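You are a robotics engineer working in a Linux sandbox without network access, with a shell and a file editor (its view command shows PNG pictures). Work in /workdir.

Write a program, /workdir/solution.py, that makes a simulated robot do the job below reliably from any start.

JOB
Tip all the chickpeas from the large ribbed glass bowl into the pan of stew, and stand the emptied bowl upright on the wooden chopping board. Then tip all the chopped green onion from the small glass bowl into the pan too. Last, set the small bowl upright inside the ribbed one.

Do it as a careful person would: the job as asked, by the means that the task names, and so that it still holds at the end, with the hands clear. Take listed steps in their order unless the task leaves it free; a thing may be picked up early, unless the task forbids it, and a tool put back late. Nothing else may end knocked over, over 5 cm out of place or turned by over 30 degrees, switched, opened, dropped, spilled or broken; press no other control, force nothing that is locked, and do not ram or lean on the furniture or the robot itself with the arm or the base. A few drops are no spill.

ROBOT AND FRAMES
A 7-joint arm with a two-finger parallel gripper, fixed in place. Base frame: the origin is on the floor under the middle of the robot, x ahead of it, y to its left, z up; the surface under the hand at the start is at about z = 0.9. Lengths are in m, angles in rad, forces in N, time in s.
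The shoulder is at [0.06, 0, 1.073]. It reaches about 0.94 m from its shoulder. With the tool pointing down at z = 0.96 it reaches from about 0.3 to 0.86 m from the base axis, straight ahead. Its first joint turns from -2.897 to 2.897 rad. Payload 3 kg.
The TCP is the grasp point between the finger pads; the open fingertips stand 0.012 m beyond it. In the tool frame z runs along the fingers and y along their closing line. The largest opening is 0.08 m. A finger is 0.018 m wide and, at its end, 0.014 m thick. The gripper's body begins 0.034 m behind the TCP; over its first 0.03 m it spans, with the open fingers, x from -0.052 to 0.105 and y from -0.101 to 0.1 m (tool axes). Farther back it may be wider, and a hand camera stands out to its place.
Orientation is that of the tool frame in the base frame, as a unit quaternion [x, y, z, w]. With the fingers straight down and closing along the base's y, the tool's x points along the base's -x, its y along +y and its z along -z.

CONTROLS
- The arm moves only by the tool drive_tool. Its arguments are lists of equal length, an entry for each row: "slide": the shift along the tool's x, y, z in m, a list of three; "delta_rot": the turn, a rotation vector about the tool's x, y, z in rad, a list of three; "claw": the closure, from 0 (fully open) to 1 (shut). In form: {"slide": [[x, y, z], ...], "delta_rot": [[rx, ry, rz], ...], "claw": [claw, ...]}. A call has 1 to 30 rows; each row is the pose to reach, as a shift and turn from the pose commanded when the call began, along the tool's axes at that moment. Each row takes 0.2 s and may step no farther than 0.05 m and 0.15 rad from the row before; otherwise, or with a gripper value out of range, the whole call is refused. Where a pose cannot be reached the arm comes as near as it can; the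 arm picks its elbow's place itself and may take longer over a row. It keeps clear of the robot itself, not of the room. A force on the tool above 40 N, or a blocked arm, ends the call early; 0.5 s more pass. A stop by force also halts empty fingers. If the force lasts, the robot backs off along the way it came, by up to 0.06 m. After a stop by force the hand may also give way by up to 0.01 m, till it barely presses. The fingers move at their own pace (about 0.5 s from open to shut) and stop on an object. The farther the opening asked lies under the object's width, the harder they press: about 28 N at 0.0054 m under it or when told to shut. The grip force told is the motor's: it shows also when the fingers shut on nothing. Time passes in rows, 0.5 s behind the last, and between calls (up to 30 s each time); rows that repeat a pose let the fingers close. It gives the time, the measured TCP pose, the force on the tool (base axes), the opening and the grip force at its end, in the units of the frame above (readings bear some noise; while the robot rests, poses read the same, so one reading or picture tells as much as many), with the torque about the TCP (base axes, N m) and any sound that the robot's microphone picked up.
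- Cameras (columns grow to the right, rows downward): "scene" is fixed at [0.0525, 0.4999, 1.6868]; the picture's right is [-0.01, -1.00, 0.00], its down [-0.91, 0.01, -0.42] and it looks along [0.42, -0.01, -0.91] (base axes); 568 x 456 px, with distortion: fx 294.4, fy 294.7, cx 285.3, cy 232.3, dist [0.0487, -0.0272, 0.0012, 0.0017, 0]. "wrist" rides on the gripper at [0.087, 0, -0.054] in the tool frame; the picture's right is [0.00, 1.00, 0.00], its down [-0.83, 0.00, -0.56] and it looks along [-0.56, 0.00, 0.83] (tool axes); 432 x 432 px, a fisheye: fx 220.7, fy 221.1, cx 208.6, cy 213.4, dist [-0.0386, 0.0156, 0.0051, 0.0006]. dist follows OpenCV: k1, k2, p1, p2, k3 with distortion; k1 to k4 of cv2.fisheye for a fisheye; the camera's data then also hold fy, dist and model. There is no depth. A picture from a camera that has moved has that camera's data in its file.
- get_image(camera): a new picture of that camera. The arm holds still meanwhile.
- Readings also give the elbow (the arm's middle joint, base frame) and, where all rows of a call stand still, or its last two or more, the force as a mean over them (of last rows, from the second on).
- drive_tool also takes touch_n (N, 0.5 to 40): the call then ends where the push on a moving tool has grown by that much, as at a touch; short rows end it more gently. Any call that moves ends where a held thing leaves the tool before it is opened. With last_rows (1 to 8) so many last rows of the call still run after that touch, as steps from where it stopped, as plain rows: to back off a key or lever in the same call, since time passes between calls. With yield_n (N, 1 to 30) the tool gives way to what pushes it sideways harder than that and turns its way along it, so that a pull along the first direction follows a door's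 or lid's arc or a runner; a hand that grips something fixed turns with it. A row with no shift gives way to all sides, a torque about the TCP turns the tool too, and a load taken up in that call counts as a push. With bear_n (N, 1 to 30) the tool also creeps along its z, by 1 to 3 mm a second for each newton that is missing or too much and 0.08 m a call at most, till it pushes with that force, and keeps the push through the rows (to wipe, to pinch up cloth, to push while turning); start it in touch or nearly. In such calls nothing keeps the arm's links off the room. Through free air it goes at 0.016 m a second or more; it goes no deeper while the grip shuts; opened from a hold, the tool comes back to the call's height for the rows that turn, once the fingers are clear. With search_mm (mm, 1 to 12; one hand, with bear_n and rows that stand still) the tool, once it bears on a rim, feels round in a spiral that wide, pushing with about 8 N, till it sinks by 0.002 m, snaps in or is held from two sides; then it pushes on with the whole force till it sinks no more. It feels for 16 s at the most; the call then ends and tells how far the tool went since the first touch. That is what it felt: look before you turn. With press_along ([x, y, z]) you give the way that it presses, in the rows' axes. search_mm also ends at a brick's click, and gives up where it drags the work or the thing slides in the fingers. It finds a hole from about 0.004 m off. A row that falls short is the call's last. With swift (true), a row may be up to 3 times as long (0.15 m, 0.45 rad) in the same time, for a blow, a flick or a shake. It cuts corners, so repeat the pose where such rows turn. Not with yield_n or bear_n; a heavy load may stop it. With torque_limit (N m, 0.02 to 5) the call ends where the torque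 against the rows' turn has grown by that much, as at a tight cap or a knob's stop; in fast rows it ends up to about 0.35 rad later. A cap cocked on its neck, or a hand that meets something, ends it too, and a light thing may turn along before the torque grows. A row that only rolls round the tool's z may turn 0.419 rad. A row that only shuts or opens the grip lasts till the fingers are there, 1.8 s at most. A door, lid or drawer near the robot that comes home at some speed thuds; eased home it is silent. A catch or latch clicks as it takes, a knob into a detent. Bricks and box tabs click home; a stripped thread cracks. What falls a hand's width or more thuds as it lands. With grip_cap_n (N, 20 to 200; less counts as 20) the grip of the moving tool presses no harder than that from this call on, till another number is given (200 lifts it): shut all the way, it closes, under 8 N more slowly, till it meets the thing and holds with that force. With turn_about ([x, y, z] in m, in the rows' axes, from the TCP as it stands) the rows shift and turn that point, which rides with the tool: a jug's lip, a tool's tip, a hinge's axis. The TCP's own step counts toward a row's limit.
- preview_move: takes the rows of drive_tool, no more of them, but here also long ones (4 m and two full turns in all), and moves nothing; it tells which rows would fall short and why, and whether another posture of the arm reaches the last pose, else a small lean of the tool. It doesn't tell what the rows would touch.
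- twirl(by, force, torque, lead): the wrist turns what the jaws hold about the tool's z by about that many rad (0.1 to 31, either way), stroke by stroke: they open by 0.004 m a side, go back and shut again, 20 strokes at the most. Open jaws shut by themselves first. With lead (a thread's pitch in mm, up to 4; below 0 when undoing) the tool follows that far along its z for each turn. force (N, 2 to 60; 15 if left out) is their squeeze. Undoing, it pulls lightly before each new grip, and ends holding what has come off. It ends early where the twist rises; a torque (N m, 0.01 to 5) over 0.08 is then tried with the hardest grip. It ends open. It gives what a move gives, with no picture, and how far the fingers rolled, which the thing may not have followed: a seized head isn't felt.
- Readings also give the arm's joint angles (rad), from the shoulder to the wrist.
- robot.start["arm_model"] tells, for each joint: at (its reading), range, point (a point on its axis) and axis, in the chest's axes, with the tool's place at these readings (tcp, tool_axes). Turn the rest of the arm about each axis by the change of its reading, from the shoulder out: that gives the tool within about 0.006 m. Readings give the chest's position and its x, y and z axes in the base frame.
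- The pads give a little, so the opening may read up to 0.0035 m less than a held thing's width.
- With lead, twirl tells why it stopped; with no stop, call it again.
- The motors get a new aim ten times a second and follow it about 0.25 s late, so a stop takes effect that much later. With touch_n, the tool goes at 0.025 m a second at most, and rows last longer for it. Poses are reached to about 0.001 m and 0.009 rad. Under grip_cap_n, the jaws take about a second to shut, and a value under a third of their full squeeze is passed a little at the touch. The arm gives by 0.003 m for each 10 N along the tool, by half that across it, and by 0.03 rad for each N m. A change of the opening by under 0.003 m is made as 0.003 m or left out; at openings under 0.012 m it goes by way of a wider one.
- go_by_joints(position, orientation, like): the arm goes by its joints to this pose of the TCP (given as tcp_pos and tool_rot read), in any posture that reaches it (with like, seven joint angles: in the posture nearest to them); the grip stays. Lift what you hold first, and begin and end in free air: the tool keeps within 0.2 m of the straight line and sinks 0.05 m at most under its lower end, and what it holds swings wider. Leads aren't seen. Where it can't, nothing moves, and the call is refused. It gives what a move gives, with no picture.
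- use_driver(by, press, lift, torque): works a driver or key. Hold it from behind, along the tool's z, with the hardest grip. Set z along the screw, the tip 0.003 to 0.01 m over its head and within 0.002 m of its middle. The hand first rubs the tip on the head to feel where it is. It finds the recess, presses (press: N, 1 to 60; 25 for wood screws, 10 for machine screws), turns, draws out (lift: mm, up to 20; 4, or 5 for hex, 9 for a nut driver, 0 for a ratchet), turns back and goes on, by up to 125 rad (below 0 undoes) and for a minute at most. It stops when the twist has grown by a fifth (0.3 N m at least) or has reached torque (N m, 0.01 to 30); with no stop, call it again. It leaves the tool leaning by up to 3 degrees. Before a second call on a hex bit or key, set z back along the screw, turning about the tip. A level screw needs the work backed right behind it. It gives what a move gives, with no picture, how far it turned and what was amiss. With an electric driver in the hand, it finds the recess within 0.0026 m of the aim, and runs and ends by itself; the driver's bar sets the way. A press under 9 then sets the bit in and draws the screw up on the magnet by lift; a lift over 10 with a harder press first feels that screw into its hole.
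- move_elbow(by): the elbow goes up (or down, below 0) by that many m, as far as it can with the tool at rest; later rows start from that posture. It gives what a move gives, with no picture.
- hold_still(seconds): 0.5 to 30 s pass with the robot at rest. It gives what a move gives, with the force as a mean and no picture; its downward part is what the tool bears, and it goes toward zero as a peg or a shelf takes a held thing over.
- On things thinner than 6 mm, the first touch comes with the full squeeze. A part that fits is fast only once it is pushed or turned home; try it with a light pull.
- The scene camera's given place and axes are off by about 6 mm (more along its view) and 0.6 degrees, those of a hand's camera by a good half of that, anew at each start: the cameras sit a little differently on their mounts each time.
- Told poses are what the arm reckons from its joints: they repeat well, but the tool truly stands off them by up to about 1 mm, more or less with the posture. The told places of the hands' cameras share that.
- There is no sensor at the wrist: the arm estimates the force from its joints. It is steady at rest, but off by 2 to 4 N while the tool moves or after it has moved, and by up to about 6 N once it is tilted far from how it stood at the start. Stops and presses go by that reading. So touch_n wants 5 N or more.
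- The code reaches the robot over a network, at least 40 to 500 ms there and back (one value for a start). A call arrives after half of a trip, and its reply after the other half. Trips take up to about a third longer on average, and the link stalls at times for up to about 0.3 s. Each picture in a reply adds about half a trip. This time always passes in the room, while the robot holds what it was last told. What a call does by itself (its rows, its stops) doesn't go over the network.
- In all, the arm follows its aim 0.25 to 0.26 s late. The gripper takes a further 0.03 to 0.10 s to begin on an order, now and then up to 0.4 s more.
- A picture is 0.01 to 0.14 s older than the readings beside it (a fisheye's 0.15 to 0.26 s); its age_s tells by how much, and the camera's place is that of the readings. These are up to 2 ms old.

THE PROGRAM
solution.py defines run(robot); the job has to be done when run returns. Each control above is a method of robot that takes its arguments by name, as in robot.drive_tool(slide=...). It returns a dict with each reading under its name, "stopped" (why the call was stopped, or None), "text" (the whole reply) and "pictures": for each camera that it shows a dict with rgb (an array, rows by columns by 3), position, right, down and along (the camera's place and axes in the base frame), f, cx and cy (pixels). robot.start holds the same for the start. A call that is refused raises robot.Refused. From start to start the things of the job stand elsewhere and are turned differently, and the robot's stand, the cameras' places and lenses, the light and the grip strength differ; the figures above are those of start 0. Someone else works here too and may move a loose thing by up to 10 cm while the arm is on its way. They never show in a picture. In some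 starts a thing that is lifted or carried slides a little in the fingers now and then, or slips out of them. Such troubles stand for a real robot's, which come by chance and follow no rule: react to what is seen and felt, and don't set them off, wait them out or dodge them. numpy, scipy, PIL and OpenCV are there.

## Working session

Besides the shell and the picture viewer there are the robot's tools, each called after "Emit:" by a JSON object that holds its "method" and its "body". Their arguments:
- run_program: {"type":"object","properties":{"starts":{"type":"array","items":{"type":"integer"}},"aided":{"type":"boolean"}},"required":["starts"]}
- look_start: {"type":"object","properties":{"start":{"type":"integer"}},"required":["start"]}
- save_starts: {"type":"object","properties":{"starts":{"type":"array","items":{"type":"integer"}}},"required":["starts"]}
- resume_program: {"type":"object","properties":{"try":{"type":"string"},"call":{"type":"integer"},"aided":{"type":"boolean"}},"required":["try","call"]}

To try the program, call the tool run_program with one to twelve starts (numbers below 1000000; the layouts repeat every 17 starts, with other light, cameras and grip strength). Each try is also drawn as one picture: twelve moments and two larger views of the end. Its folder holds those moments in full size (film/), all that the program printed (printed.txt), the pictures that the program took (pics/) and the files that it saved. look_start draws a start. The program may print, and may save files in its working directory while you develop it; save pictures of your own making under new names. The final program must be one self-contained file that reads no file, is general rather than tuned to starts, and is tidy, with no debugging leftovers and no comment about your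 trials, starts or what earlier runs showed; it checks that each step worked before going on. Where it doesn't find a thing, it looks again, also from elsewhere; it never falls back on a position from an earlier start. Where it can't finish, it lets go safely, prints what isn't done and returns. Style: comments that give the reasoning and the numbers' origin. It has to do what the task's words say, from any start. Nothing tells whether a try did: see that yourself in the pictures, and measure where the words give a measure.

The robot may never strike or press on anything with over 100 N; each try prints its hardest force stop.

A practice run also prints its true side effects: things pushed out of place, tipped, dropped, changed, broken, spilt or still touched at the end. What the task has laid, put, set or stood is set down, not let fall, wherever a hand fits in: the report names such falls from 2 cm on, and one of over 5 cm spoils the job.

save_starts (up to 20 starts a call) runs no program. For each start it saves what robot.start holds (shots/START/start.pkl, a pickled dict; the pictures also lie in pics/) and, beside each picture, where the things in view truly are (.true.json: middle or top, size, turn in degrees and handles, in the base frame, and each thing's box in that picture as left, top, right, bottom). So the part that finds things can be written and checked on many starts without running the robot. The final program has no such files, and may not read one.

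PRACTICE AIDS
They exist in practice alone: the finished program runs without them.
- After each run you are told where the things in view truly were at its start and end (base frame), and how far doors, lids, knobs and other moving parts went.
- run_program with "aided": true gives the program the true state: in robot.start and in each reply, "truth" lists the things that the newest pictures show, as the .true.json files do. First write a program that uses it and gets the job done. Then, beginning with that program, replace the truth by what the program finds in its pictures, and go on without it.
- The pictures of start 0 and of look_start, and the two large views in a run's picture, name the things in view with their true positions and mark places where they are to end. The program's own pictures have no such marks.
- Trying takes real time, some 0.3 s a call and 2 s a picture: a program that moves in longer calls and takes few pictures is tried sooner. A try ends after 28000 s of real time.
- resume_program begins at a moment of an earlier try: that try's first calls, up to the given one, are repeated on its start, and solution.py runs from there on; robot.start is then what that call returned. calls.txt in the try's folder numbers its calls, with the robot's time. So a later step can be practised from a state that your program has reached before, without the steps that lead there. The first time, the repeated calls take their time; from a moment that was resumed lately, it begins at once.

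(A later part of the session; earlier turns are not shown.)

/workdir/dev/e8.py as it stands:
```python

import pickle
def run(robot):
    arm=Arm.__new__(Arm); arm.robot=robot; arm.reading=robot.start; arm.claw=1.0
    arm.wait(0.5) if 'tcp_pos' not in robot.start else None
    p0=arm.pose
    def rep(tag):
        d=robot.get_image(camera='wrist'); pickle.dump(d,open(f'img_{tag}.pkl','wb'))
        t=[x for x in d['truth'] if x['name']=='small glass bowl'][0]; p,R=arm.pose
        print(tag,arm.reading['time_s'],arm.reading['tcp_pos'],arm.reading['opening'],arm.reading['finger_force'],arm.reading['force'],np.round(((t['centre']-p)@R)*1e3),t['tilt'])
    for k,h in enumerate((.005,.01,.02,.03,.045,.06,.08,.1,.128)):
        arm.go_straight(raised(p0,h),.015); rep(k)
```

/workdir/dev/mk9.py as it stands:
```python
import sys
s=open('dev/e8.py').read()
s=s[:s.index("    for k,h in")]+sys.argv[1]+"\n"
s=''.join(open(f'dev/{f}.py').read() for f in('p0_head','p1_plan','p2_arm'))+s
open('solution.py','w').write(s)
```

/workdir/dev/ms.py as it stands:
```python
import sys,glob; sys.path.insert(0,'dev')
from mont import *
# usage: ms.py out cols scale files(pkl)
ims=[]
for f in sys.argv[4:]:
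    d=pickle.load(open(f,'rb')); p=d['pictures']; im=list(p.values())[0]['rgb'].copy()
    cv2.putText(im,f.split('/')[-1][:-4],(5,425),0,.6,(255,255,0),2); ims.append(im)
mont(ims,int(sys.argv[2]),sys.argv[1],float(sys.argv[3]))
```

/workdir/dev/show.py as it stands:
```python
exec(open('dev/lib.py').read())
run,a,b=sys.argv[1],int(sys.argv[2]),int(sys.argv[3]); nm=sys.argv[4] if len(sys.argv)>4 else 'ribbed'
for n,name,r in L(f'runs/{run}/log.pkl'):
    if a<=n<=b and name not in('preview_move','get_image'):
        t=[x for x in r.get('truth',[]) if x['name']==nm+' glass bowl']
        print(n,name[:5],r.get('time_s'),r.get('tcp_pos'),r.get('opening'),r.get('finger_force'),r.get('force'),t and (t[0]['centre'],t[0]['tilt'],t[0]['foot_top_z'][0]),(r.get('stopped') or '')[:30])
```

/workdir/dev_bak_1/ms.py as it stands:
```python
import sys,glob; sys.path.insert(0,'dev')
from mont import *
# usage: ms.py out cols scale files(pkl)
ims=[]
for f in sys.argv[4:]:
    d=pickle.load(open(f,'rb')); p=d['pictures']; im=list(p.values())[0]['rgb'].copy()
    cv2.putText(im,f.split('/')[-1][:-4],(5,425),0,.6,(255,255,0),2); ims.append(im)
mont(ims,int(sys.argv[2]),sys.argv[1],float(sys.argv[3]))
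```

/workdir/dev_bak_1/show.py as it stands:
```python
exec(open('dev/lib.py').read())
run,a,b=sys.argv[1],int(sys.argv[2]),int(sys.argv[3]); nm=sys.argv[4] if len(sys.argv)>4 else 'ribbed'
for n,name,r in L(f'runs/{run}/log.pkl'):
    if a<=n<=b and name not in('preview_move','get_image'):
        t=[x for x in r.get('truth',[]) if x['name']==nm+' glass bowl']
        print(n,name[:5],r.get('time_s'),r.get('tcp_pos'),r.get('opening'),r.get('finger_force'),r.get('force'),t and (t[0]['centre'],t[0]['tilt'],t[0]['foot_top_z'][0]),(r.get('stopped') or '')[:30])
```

Emit:
{"method": "run_program", "body": {"starts": [31,32,33,34,35,36], "aided": true}}

```text
start 31: the program ran to its end; ended at 394 s after 198 calls; force stops 0; side effects: none; picture: runs/022_start31/film.png
truly, at the start (base frame, m): ribbed glass bowl middle [0.281, 0.496, 0.963], turned -35.0 degrees; saute pan middle [0.612, 0.407, 0.966], turned -146.0 degrees; bamboo chopping board middle [0.179, 0.71, 0.911], turned -45.0 degrees; small glass bowl middle [0.082, 0.744, 0.946], turned -45.0 degrees; chickpea bowl top [0.281, 0.496, 0.928], turned -35.0 degrees; phone middle [-0.042, 0.535, 0.905], turned -43.0 degrees
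truly, at the end (base frame, m): ribbed glass bowl middle [0.278, 0.499, 0.963], turned -50.0 degrees; saute pan middle [0.612, 0.407, 0.966], turned -147.0 degrees; bamboo chopping board middle [0.179, 0.71, 0.911], turned -45.0 degrees; small glass bowl middle [0.282, 0.494, 0.952], turned -90.0 degrees; chickpea bowl top [0.278, 0.499, 0.928], turned -50.0 degrees
truly, parts that move: pepper mill head turns from 0 (shut) to 360 (open) degrees: -0 at the start, -0 to -0 on the way, -0 at the end; hob power key slides from 0 (shut) to 2 (open) mm: -0 at the start, -0 to -0 on the way, -0 at the end; rear zone key slides from 0 (shut) to 2 (open) mm: -0 at the start, -0 to -0 on the way, -0 at the end; front zone key slides from 0 (shut) to 2 (open) mm: -0 at the start, -0 to -0 on the way, -0 at the end; minus key slides from 0 (shut) to 2 (open) mm: -0 at the start, -0 to -0 on the way, -0 at the end; plus key slides from 0 (shut) to 2 (open) mm: -0 at the start, -0 to -0 on the way, -0 at the end
FAULT blind2
Trying again: the fingers missed the ribbed bowl's wall.
  # 54 96.9 SLID ribbed [ 0. -2.  8.] tilt 2 z 1.039 open 0.0036
  # first drift small bowl [-2.  0. -6.] 0.27
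Trying again: the fingers missed the small bowl's wall.
  # 133 255.0 SLID small  [-1. -0.  6.] tilt 1 z 1.068 open 0.0034
Trying again: the small bowl slides in the fingers.
  # 173 336.2 SLID small  [-1. -0.  6.] tilt 0 z 1.065 open 0.0034
  # 185 365.8 SLID small  [ 0. -0.  5.] tilt 13 z 1.079 open 0.0031

start 32: the program ran to its end; ended at 299 s after 155 calls; force stops 0; side effects: none; picture: runs/022_start32/film.png
truly, at the start (base frame, m): ribbed glass bowl middle [0.317, 0.532, 0.963], turned -35.0 degrees; saute pan middle [0.647, 0.442, 0.966], turned -146.0 degrees; bamboo chopping board middle [0.214, 0.745, 0.911], turned -45.0 degrees; small glass bowl middle [0.117, 0.779, 0.946], turned -45.0 degrees; chickpea bowl top [0.317, 0.532, 0.928], turned -35.0 degrees; phone middle [-0.007, 0.57, 0.905], turned -43.0 degrees
truly, at the end (base frame, m): ribbed glass bowl middle [0.31, 0.529, 0.963], turned 0.0 degrees; saute pan middle [0.647, 0.442, 0.966], turned -147.0 degrees; bamboo chopping board middle [0.214, 0.745, 0.911], turned -45.0 degrees; small glass bowl middle [0.31, 0.527, 0.952], turned -73.0 degrees; chickpea bowl top [0.31, 0.529, 0.928], turned 0.0 degrees
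truly, parts that move: pepper mill head turns from 0 (shut) to 360 (open) degrees: -0 at the start, -0 to -0 on the way, -0 at the end; hob power key slides from 0 (shut) to 2 (open) mm: -0 at the start, -0 to -0 on the way, -0 at the end; rear zone key slides from 0 (shut) to 2 (open) mm: -0 at the start, -0 to -0 on the way, -0 at the end; front zone key slides from 0 (shut) to 2 (open) mm: -0 at the start, -0 to -0 on the way, -0 at the end; minus key slides from 0 (shut) to 2 (open) mm: -0 at the start, -0 to -0 on the way, -0 at the end; plus key slides from 0 (shut) to 2 (open) mm: -0 at the start, -0 to -0 on the way, -0 at the end
FAULT drop2
Trying again: the ribbed bowl slipped out of the fingers.
Trying again: the small bowl slipped out of the fingers.

start 33: the program ran to its end; ended at 370 s after 174 calls; force stops 0; side effects: none; picture: runs/022_start33/film.png
truly, at the start (base frame, m): ribbed glass bowl middle [0.281, 0.496, 0.963], turned -35.0 degrees; saute pan middle [0.612, 0.407, 0.966], turned -146.0 degrees; bamboo chopping board middle [0.179, 0.71, 0.911], turned -45.0 degrees; small glass bowl middle [0.082, 0.744, 0.946], turned -45.0 degrees; chickpea bowl top [0.281, 0.496, 0.928], turned -35.0 degrees; slotted wooden spatula middle [0.41, 0.473, 0.929], turned 48.0 degrees; hob power key middle [0.331, 0.28, 0.904], slid to -0.0 (shut 0.0, open 0.002); rear zone key middle [0.363, 0.247, 0.904], slid to -0.0 (shut 0.0, open 0.002); front zone key middle [0.396, 0.215, 0.904], slid to -0.0 (shut 0.0, open 0.002)
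truly, at the end (base frame, m): ribbed glass bowl middle [0.279, 0.501, 0.963], turned -50.0 degrees; saute pan middle [0.612, 0.407, 0.966], turned -147.0 degrees; bamboo chopping board middle [0.179, 0.71, 0.911], turned -45.0 degrees; small glass bowl middle [0.278, 0.493, 0.952], turned -145.0 degrees; chickpea bowl top [0.279, 0.501, 0.928], turned -50.0 degrees
truly, parts that move: hob power key slides from 0 (shut) to 2 (open) mm: -0 at the start, -0 to -0 on the way, -0 at the end; rear zone key slides from 0 (shut) to 2 (open) mm: -0 at the start, -0 to -0 on the way, -0 at the end; front zone key slides from 0 (shut) to 2 (open) mm: -0 at the start, -0 to -0 on the way, -0 at the end; pepper mill head turns from 0 (shut) to 360 (open) degrees: -0 at the start, -0 to -0 on the way, -0 at the end; minus key slides from 0 (shut) to 2 (open) mm: -0 at the start, -0 to -0 on the way, -0 at the end; plus key slides from 0 (shut) to 2 (open) mm: -0 at the start, -0 to -0 on the way, -0 at the end
FAULT pan2
  # 29 55.0 SLID ribbed [ 0. -5.  6.] tilt 6 z 1.088 open 0.0053
  # 35 71.7 SLID ribbed [-1.  4. -5.] tilt 1 z 0.963 open 0.0037
Trying again: the pan has been moved.
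  # 67 131.5 SLID ribbed [ 1. -3.  4.] tilt 5 z 1.092 open 0.0046
  # 104 212.0 SLID small  [-0.  1.  6.] tilt 0 z 1.027 open 0.0034
  # 109 224.4 SLID small  [ 0.  0. 10.] tilt 2 z 1.067 open 0.0032
Trying again: the small bowl slides in the fingers.
  # 161 342.3 SLID small  [-1.  0.  5.] tilt 13 z 1.08 open 0.0034

start 34: the program ran to its end; ended at 414 s after 198 calls; force stops 0; side effects: none; picture: runs/022_start34/film.png
truly, at the start (base frame, m): ribbed glass bowl middle [0.494, 0.118, 0.963], turned -112.0 degrees; saute pan middle [0.378, 0.724, 0.966], turned 33.0 degrees; bamboo chopping board middle [0.68, 0.265, 0.911], turned -122.0 degrees; small glass bowl middle [0.692, 0.367, 0.946], turned -122.0 degrees; chickpea bowl top [0.494, 0.118, 0.928], turned -112.0 degrees
truly, at the end (base frame, m): ribbed glass bowl middle [0.489, 0.123, 0.963], turned -130.0 degrees; saute pan middle [0.378, 0.724, 0.966], turned 33.0 degrees; bamboo chopping board middle [0.68, 0.265, 0.911], turned -122.0 degrees; small glass bowl middle [0.485, 0.123, 0.952], turned 62.0 degrees; chickpea bowl top [0.489, 0.123, 0.928], turned -130.0 degrees
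truly, parts that move: rear zone key slides from 0 (shut) to 2 (open) mm: -0 at the start, -0 to -0 on the way, -0 at the end; hob power key slides from 0 (shut) to 2 (open) mm: -0 at the start, -0 to -0 on the way, -0 at the end; front zone key slides from 0 (shut) to 2 (open) mm: -0 at the start, -0 to -0 on the way, -0 at the end; minus key slides from 0 (shut) to 2 (open) mm: -0 at the start, -0 to -0 on the way, -0 at the end; plus key slides from 0 (shut) to 2 (open) mm: -0 at the start, -0 to -0 on the way, -0 at the end
FAULT left2
Trying again: food is left in the ribbed bowl.
  # first drift ribbed bowl [ 2. -2.  7.] 0.76
  # 72 139.8 SLID ribbed [0. 1. 8.] tilt 1 z 1.04 open 0.0036
  # 130 268.3 SLID small  [-0. -1. 17.] tilt 14 z 1.072 open 0.0028
Trying again: food is left in the small bowl.
Trying again: the small bowl slides in the fingers.

start 35: the program ran to its end; ended at 702 s after 484 calls; force stops 0; side effects: chickpea bowl was dropped, not set down; picture: runs/022_start35/film.png
truly, at the start (base frame, m): ribbed glass bowl middle [0.81, -0.121, 0.963], turned 11.0 degrees; saute pan middle [0.68, 0.445, 0.966], turned -11.0 degrees; bamboo chopping board middle [0.585, -0.048, 0.911], turned 1.0 degrees; small glass bowl middle [0.493, -0.095, 0.946], turned 1.0 degrees
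truly, at the end (base frame, m): ribbed glass bowl middle [0.654, 0.26, 0.949], turned 21.0 degrees; saute pan middle [0.679, 0.445, 0.966], turned -11.0 degrees; bamboo chopping board middle [0.585, -0.048, 0.911], turned 1.0 degrees; small glass bowl middle [0.493, -0.095, 0.946], turned 1.0 degrees; chickpea bowl top [0.65, 0.27, 0.916], turned 21.0 degrees
truly, parts that move: front zone key slides from 0 (shut) to 2 (open) mm: -0 at the start, -0 to -0 on the way, -0 at the end; minus key slides from 0 (shut) to 2 (open) mm: -0 at the start, -0 to -0 on the way, -0 at the end; hob power key slides from 0 (shut) to 2 (open) mm: -0 at the start, -0 to -0 on the way, -0 at the end; rear zone key slides from 0 (shut) to 2 (open) mm: -0 at the start, -0 to -0 on the way, -0 at the end
FAULT pan
  # 24 44.3 SLID ribbed [-0. 18. 28.] tilt 18 z 1.016 open 0.0081
  # 29 STOP stopped in row 19: the held thing left the tool; the commanded pose is now the measured one
Trying again: the ribbed bowl slipped out of the fingers.
Trying again: the ribbed bowl is not to be seen upright on the board.
Trying again: the ribbed bowl is not to be seen upright on the board.
Trying again: the ribbed bowl is not to be seen upright on the board.
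Trying again: the ribbed bowl is not to be seen upright on the board.
Trying again: the ribbed bowl is not to be seen upright on the board.
Trying again: the ribbed bowl is not to be seen upright on the board.
Not done, as the ribbed bowl is not to be seen upright on the board: tipping the chickpeas into the pan and standing their bowl on the board; tipping the onion into the pan and setting its bowl in the ribbed one.

start 36: the program ran to its end; ended at 225 s after 110 calls; force stops 0; side effects: none; picture: runs/022_start36/film.png
truly, at the start (base frame, m): ribbed glass bowl middle [0.791, -0.264, 0.963], turned 6.0 degrees; saute pan middle [0.68, 0.345, 0.966], turned -11.0 degrees; bamboo chopping board middle [0.573, -0.172, 0.911], turned -4.0 degrees; small glass bowl middle [0.477, -0.211, 0.946], turned -4.0 degrees; chickpea bowl top [0.791, -0.264, 0.928], turned 6.0 degrees
truly, at the end (base frame, m): ribbed glass bowl middle [0.781, -0.263, 0.963], turned -20.0 degrees; saute pan middle [0.68, 0.345, 0.966], turned -12.0 degrees; bamboo chopping board middle [0.573, -0.172, 0.911], turned -4.0 degrees; small glass bowl middle [0.781, -0.261, 0.952], turned 135.0 degrees; chickpea bowl top [0.781, -0.263, 0.928], turned -20.0 degrees
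truly, parts that move: pepper mill head turns from 0 (shut) to 360 (open) degrees: -0 at the start, -0 to -0 on the way, -0 at the end
FAULT nestmoved
  # 85 182.4 SLID small  [1. 0. 6.] tilt 13 z 1.076 open 0.0032
```

```bash
cd /workdir; python dev/show.py 022_start35 17 32 ribbed; python dev/ms.py /tmp/m.png 3 1 runs/022_start35/img0{19,23,27}.pkl; ls runs/022_start35/img0[12]*;  python dev/show.py 022_start34 118 150 small;  python dev/show.py 022_start33 100 115 small
```

```text
17 drive 29.0 [0.7128, -0.1195, 1.0731] 0.03 0.1 [0.9, 0.1, 0.6] ([0.81, -0.121, 0.963], 0, 0.922) 
18 hold_ 30.1 [0.7128, -0.1197, 1.073] 0.03 0.1 [0.9, 0.3, 0.5] ([0.81, -0.121, 0.963], 0, 0.922) 
20 drive 35.0 [0.74, -0.1206, 0.9873] 0.03 0.2 [0.0, 0.0, 0.3] ([0.81, -0.121, 0.963], 0, 0.922) 
21 drive 36.1 [0.7402, -0.1201, 0.9875] 0.0036 19.8 [0.9, 1.3, 0.8] ([0.811, -0.122, 0.963], 0, 0.921) 
22 hold_ 37.3 [0.7402, -0.1202, 0.9875] 0.0036 20.6 [0.9, 1.5, 1.1] ([0.811, -0.122, 0.963], 0, 0.921) 
24 drive 44.3 [0.7397, -0.1211, 1.0733] 0.0081 20.3 [-1.5, 1.5, -6.9] ([0.801, -0.123, 1.016], 18, 0.949) 
25 drive 48.0 [0.7397, -0.1205, 1.1144] 0.0081 20.1 [-0.7, 0.5, -7.2] ([0.802, -0.122, 1.057], 17, 0.991) 
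26 hold_ 49.1 [0.7397, -0.1204, 1.1143] 0.0081 20.1 [-0.7, 0.5, -7.2] ([0.802, -0.122, 1.057], 17, 0.99) 
29 drive 54.6 [0.6378, 0.3027, 1.1085] 0.0 16.0 [0.1, 1.2, 0.2] ([0.66, 0.263, 0.95], 20, 0.876) stopped in row 19: the held th
30 drive 55.8 [0.6378, 0.3028, 1.1085] 0.0801 0.1 [0.2, 1.1, 0.1] ([0.654, 0.26, 0.949], 19, 0.886) 
31 drive 59.7 [0.432, 0.1942, 1.3599] 0.0801 0.1 [0.8, 0.6, -0.4] ([0.654, 0.26, 0.949], 19, 0.886) 
32 go_by 62.3 [0.3798, 0.2727, 1.3603] 0.0801 0.1 [-0.4, -0.3, -1.1] ([0.654, 0.26, 0.949], 19, 0.886) 
runs/022_start35/img011.pkl
runs/022_start35/img015.pkl
runs/022_start35/img019.pkl
runs/022_start35/img023.pkl
runs/022_start35/img027.pkl
119 drive 243.1 [0.4088, 0.6392, 1.0919] 0.0034 36.1 [0.5, -1.7, -2.7] ([0.375, 0.674, 1.072], 1, 1.048) 
120 hold_ 244.2 [0.4086, 0.6392, 1.0918] 0.0034 35.9 [0.4, -1.2, -2.2] ([0.374, 0.674, 1.072], 1, 1.048) 
122 drive 247.5 [0.4049, 0.6389, 1.0738] 0.0034 36.3 [0.9, -1.9, -3.1] ([0.386, 0.674, 1.039], 34, 0.984) 
123 drive 254.1 [0.3418, 0.639, 1.0963] 0.0034 35.9 [-3.6, -1.0, -6.0] ([0.361, 0.674, 1.062], 91, 0.998) 
124 drive 255.2 [0.3383, 0.6383, 1.0987] 0.0034 36.2 [-1.2, -1.3, -4.9] ([0.358, 0.673, 1.065], 93, 1.0) 
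125 hold_ 256.8 [0.3383, 0.6383, 1.0988] 0.0034 36.0 [-1.2, -1.2, -4.8] ([0.358, 0.673, 1.065], 93, 1.001) 
126 drive 260.8 [0.4076, 0.6382, 1.0929] 0.0034 35.7 [0.7, 0.5, -4.3] ([0.373, 0.673, 1.074], 1, 1.05) 
127 hold_ 261.9 [0.4086, 0.6381, 1.0927] 0.0034 36.0 [-0.3, -0.5, -4.7] ([0.374, 0.673, 1.073], 1, 1.049) 
130 drive 268.3 [0.4975, 0.0811, 1.1154] 0.0028 36.4 [0.6, -0.1, -3.0] ([0.486, 0.124, 1.072], 14, 1.032) 
131 hold_ 269.5 [0.4976, 0.0814, 1.1149] 0.0028 35.8 [0.7, -0.1, -3.0] ([0.486, 0.124, 1.072], 14, 1.031) 
133 hold_ 271.5 [0.4976, 0.0814, 1.115] 0.0028 35.6 [0.7, 0.0, -3.0] ([0.486, 0.124, 1.072], 14, 1.031) 
136 drive 275.5 [0.6929, 0.3051, 1.108] 0.0028 35.8 [-0.8, -1.0, -1.6] ([0.693, 0.358, 1.075], 2, 1.049) 
137 drive 281.3 [0.6918, 0.3057, 0.9915] 0.0028 36.2 [0.2, -0.1, -2.4] ([0.692, 0.358, 0.959], 2, 0.933) 
138 drive 285.0 [0.6922, 0.305, 0.9766] 0.0028 35.6 [-3.1, -1.4, -0.7] ([0.692, 0.358, 0.946], 0, 0.922) stopped in row 15: the force o
139 drive 286.0 [0.6923, 0.3059, 0.9763] 0.0258 0.0 [-1.6, -0.5, 0.6] ([0.693, 0.352, 0.946], 0, 0.922) 
140 drive 287.8 [0.6916, 0.2643, 1.0887] 0.0258 0.0 [0.9, 0.3, -3.3] ([0.693, 0.352, 0.946], 0, 0.922) 
141 drive 289.0 [0.6915, 0.2641, 1.1007] 0.0258 0.0 [-0.6, -2.2, -3.3] ([0.693, 0.352, 0.946], 0, 0.922) 
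142 drive 290.2 [0.6915, 0.2642, 1.1004] 0.0796 0.0 [-0.6, -2.2, -3.3] ([0.693, 0.352, 0.946], 0, 0.922) 
143 drive 294.3 [0.4464, 0.1621, 1.3597] 0.0796 0.1 [1.8, 0.7, -1.9] ([0.693, 0.352, 0.946], 0, 0.922) 
144 go_by 296.7 [0.2041, 0.3946, 1.3597] 0.0796 0.0 [-0.7, -0.9, -1.8] ([0.693, 0.352, 0.946], 0, 0.922) 
145 hold_ 297.8 [0.2046, 0.3943, 1.3598] 0.0796 0.1 [-1.4, -0.8, -1.7] ([0.693, 0.352, 0.946], 0, 0.922) 
147 go_by 300.3 [0.4494, 0.1568, 1.3595] 0.0796 0.0 [-0.9, -0.9, -0.6] ([0.693, 0.352, 0.946], 0, 0.922) 
148 hold_ 301.4 [0.4492, 0.1575, 1.3595] 0.0796 0.1 [-0.9, -0.9, -0.6] ([0.693, 0.352, 0.946], 0, 0.922) 
100 drive 202.5 [0.1279, 0.7304, 0.962] 0.0256 0.0 [-0.8, 0.3, 0.7] ([0.082, 0.744, 0.946], 0, 0.922) 
101 drive 203.6 [0.1283, 0.73, 0.9617] 0.0037 21.2 [0.3, 0.8, 1.5] ([0.082, 0.743, 0.946], 1, 0.921) 
102 hold_ 204.7 [0.1283, 0.7301, 0.9617] 0.0037 21.1 [0.3, 1.0, 1.2] ([0.082, 0.743, 0.946], 1, 0.921) 
104 drive 212.0 [0.1289, 0.731, 1.0487] 0.0034 21.1 [-0.7, 1.2, 0.1] ([0.081, 0.744, 1.027], 0, 1.003) 
105 drive 215.6 [0.1275, 0.7309, 1.0897] 0.0034 20.9 [-1.0, 1.0, 0.9] ([0.08, 0.744, 1.068], 1, 1.044) 
106 hold_ 216.8 [0.1276, 0.7309, 1.0894] 0.0034 20.9 [-0.9, 0.9, 0.8] ([0.08, 0.744, 1.068], 1, 1.044) 
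109 drive 224.4 [0.6336, 0.3326, 1.0983] 0.0032 20.7 [-1.1, 1.7, -1.6] ([0.66, 0.378, 1.067], 2, 1.041) 
110 hold_ 225.6 [0.6337, 0.3326, 1.0979] 0.0032 21.1 [-0.9, 1.6, -1.3] ([0.66, 0.378, 1.066], 2, 1.04) 
113 drive 232.9 [0.1074, 0.697, 1.1047] 0.0032 21.1 [-0.5, 1.0, -0.1] ([0.081, 0.742, 1.073], 2, 1.046) 
114 drive 238.5 [0.1075, 0.6975, 0.9902] 0.0032 21.0 [-1.2, 1.6, 0.3] ([0.082, 0.743, 0.958], 3, 0.931) 
115 drive 242.1 [0.1074, 0.6969, 0.9754] 0.0032 21.0 [-0.9, 1.1, 0.4] ([0.081, 0.743, 0.946], 0, 0.922) stopped in row 14: the force o
```

View /tmp/m.png

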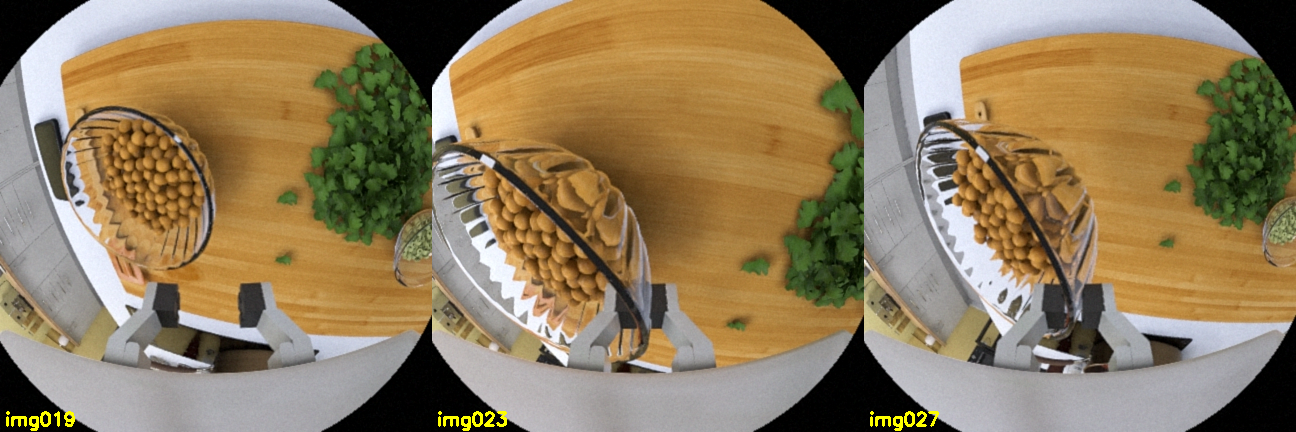

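```bash
cd /workdir; sed -i "s/x\['name'\]=='small glass bowl'\]\[0\]/x['name']==NAME+' glass bowl'][0]/" dev/e8.py; python dev/mk9.py "    global NAME; NAME='ribbed'; rep(0); arm.go_straight(raised(p0,.128),.015); rep(1); arm.wait(8); rep(2)"; python dev/show.py 014_start19 21 25 ribbed;  python dev/show.py 022_start33 21 31 ribbed
```

```text
21 drive 33.9 [0.7184, -0.2659, 0.9876] 0.0045 20.1 [1.7, -0.6, 1.9] ([0.79, -0.264, 0.963], 0, 0.922) 
22 hold_ 35.0 [0.7184, -0.2658, 0.9875] 0.0045 19.4 [1.8, -0.7, 2.4] ([0.79, -0.264, 0.963], 0, 0.922) 
24 drive 38.2 [0.7182, -0.2647, 1.1143] 0.0059 20.3 [-0.4, 1.7, -5.5] ([0.787, -0.261, 1.08], 7, 1.029) 
25 hold_ 39.3 [0.7183, -0.2647, 1.114] 0.0059 19.9 [-0.4, 1.8, -5.5] ([0.787, -0.261, 1.08], 7, 1.029) 
21 drive 35.7 [0.3328, 0.4451, 0.9873] 0.0037 21.1 [-0.7, 1.2, 3.3] ([0.282, 0.496, 0.963], 0, 0.922) 
22 hold_ 36.8 [0.3327, 0.4451, 0.9873] 0.0037 21.0 [-0.6, 1.5, 3.5] ([0.282, 0.496, 0.963], 0, 0.922) 
24 drive 43.9 [0.332, 0.4455, 1.073] 0.0043 20.7 [-0.1, 1.4, -5.1] ([0.282, 0.496, 1.044], 4, 0.998) 
25 drive 47.6 [0.3324, 0.445, 1.1144] 0.0043 21.3 [-0.7, 1.8, -5.3] ([0.282, 0.495, 1.086], 3, 1.04) 
26 hold_ 48.8 [0.3324, 0.445, 1.1144] 0.0043 21.6 [-0.8, 1.6, -5.1] ([0.282, 0.495, 1.086], 3, 1.04) 
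29 drive 55.0 [0.668, 0.3652, 1.1198] 0.0053 20.8 [-0.7, 1.4, -7.2] ([0.717, 0.414, 1.088], 6, 1.038) 
30 hold_ 56.1 [0.668, 0.3653, 1.1199] 0.0053 21.4 [-0.7, 1.9, -6.9] ([0.717, 0.414, 1.088], 6, 1.039) 
```

Emit:
{"method": "resume_program", "body": {"try": "022_start35", "call": 22, "aided": true}}

```text
start 35: the program ran to its end; ended at 49 s after 5 calls; force stops 0; side effects: none; picture: runs/023_start35/film.png
truly, at the start (base frame, m): ribbed glass bowl middle [0.81, -0.121, 0.963], turned 11.0 degrees; saute pan middle [0.68, 0.445, 0.966], turned -11.0 degrees; bamboo chopping board middle [0.585, -0.048, 0.911], turned 1.0 degrees; small glass bowl middle [0.493, -0.095, 0.946], turned 1.0 degrees
truly, at the end (base frame, m): ribbed glass bowl middle [0.729, -0.121, 0.963], turned 9.0 degrees; saute pan middle [0.68, 0.445, 0.966], turned -11.0 degrees; bamboo chopping board middle [0.585, -0.048, 0.911], turned 1.0 degrees; small glass bowl middle [0.493, -0.095, 0.946], turned 1.0 degrees; chickpea bowl top [0.729, -0.121, 0.928], turned 9.0 degrees; slotted wooden spatula middle [0.916, -0.044, 0.929], turned 94.0 degrees; phone middle [1.052, -0.108, 0.905], turned 92.0 degrees
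0 37.3 [0.7402, -0.1204, 0.9877] 0.0036 19.9 [0.9, 1.5, 1.1] [  1. -60.  45.] 0
1 39.6 [0.7405, -0.1213, 1.0872] 0.0 15.7 [-1.8, 0.7, -1.3] [ -0.  48. 115.] 0
2 48.5 [0.7407, -0.1213, 1.0872] 0.0 16.1 [-1.4, 0.6, -1.2] [ -0.  48. 115.] 0
```

```bash
cd /workdir/dev; ls; cat build.sh; wc -l p*.py; cat p0_head.py
```

```text
base.py
build.sh
cam.py
e1.py
e2.py
e3.py
e4.py
e5.py
e6.py
e7.py
e8.py
e9.py
fault.py
fitik.py
lib.py
mk9.py
mont.py
ms.py
p0_head.py
p1_plan.py
p2_arm.py
p3_old.py
p3_see.py
p4_job.py
ring.py
show.py
simplan.py
slides.py
spy.py
t1.py
t10.py
t11.py
t12.py
t13.py
t14.py
t15.py
t16.py
t17.py
t18.py
t19.py
t2.py
t20.py
t21.py
t22.py
t23.py
t24.py
t3.py
t4.py
t5.py
t6.py
t7.py
t8.py
t9.py
truthworld.py
#!/bin/bash
cd /workdir; cat dev/p0_head.py dev/p1_plan.py dev/p2_arm.py dev/p3_see.py dev/p4_job.py "$@" > solution.py; python -m py_compile solution.py && wc -l solution.py
  125 p0_head.py
  322 p1_plan.py
   95 p2_arm.py
   60 p3_old.py
  256 p3_see.py
  337 p4_job.py
 1195 total
from dataclasses import dataclass

import cv2
import numpy as np
from scipy import ndimage
from scipy.spatial.transform import Rotation

UP = np.array([0.0, 0.0, 1.0])
DOWN = np.diag([-1.0, 1.0, -1.0])  # the tool's axes, fingers straight down

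# Heights and sizes of the things, in m.
COUNTER_Z = 0.900
BOARD_Z = 0.922
BOARD_SIZE = (0.751, 0.457)
PAN_RADIUS = 0.148
PAN_RIM_Z = 0.985
STEW_Z = 0.94
STEW_RADIUS = 0.135
HANDLE_Z = 1.03   # the pan's long handle, which ends 0.38 m from its middle
HERBS_Z = 0.955   # the body of the heap of herbs; single leaves stand a little higher
NEST_Z = 0.928    # the ribbed bowl's floor


# Colours as ranges of redness and yellowness, the log ratios R/G and G/B against the white counter.
WOOD = ((0.18, 0.48), (0.50, 1.00))
STEW = ((0.55, 2.00), (0.30, 2.00))
HANDLE = ((0.10, 0.40), (0.00, 0.40))
HERBS = ((-1.00, -0.15), (0.40, 2.00))
CHICKPEAS = ((0.33, 0.60), (0.76, 2.00))
ONION = ((-0.12, 0.07), (0.30, 0.62))


@dataclass(frozen=True)
class Bowl:
    """A bowl's shape and looks, and how it is pinched: both are wider than the jaws open."""
    name: str
    outline: tuple      # (radius, depth under the rim) of the outside, rim first
    ring: tuple         # radius and half width of the dark ring that the rim shows from above
    lines: tuple        # (radius, depth) of the circles that show when it is in the fingers
    food: tuple         # colour of what it holds
    food_depth: float   # top of the food under the rim
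    lean: float         # the wall's lean where the pads sit
    grip_radius: float  # middle of the wall at the TCP
    grip_depth: float   # TCP under the rim; the fingertips stay just above the food
    gap: float          # opening with which the fingers straddle the wall
    pour_tilt: float    # 15 degrees past the tilt at which the wall sheds the last of the food

    @property
    def radius(self):
        return self.outline[0][0]

    @property
    def height(self):
        return self.outline[-1][1]


RIBBED = Bowl("ribbed bowl", ((0.079, 0.0), (0.070, 0.030), (0.060, 0.052), (0.046, 0.070), (0.030, 0.081)),
              ring=(0.0783, 0.0015), lines=((0.0745, 0.0005), (0.078, 0.0)), food=CHICKPEAS, food_depth=0.04,
              lean=np.radians(17), grip_radius=0.0725, grip_depth=0.016, gap=0.030, pour_tilt=np.radians(116))
SMALL = Bowl("small bowl", ((0.052, 0.0), (0.051, 0.010), (0.043, 0.024), (0.036, 0.036), (0.025, 0.047)),
             ring=(0.0468, 0.002), lines=((0.0505, 0.0), (0.043, 0.007), (0.0475, 0.011)), food=ONION, food_depth=0.025,
             lean=np.radians(20), grip_radius=0.0470, grip_depth=0.007, gap=0.026, pour_tilt=np.radians(122))


class Trouble(Exception):
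    """A step did not work; the message says which."""


# ---------------------------------------------------------------- geometry

def turn(vector):
    """Rotation matrices for rotation vectors of any batch shape."""
    vector = np.asarray(vector, float)
    return Rotation.from_rotvec(vector.reshape(-1, 3)).as_matrix().reshape(vector.shape + (3,))


def turn_vector(matrix):
    return Rotation.from_matrix(matrix.reshape(-1, 3, 3)).as_rotvec().reshape(matrix.shape[:-1])


def about_z(angle):
    return turn(np.asarray(angle, float)[..., None] * UP)


def heading(angle):
    angle = np.asarray(angle, float)
    return np.stack([np.cos(angle), np.sin(angle), 0 * angle], -1)


def apply(matrix, vector):
    return (matrix @ np.asarray(vector, float)[..., None])[..., 0]


def transposed(matrix):
    return np.swapaxes(matrix, -1, -2)


def wrapped(angle, middle=0.0):
    return (angle - middle + np.pi) % (2 * np.pi) - np.pi + middle


def at_height(point, z):
    return np.array([point[0], point[1], z])


def distance(a, b):
    return np.linalg.norm(a - b, axis=-1)


def combinations(*choices):
    return [c.ravel() for c in np.meshgrid(*choices, indexing="ij")]


def grip_in_bowl(bowl, hand):
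    """Tool pose in the bowl's frame (origin mid-rim, x towards the grip); hand = +-1 is the camera's side."""
    s, c = np.sin(bowl.lean), np.cos(bowl.lean)
    z = np.array([-s, 0.0, -c])
    y = hand * np.array([c, 0.0, -s])
    return np.array([bowl.grip_radius, 0.0, -bowl.grip_depth]), np.column_stack([np.cross(y, z), y, z])


def rings(outline, count=12):
    """Points round a bowl, in its frame."""
    around = heading(np.arange(count) * 2 * np.pi / count)
    return np.concatenate([radius * around - depth * UP for radius, depth in outline])
```

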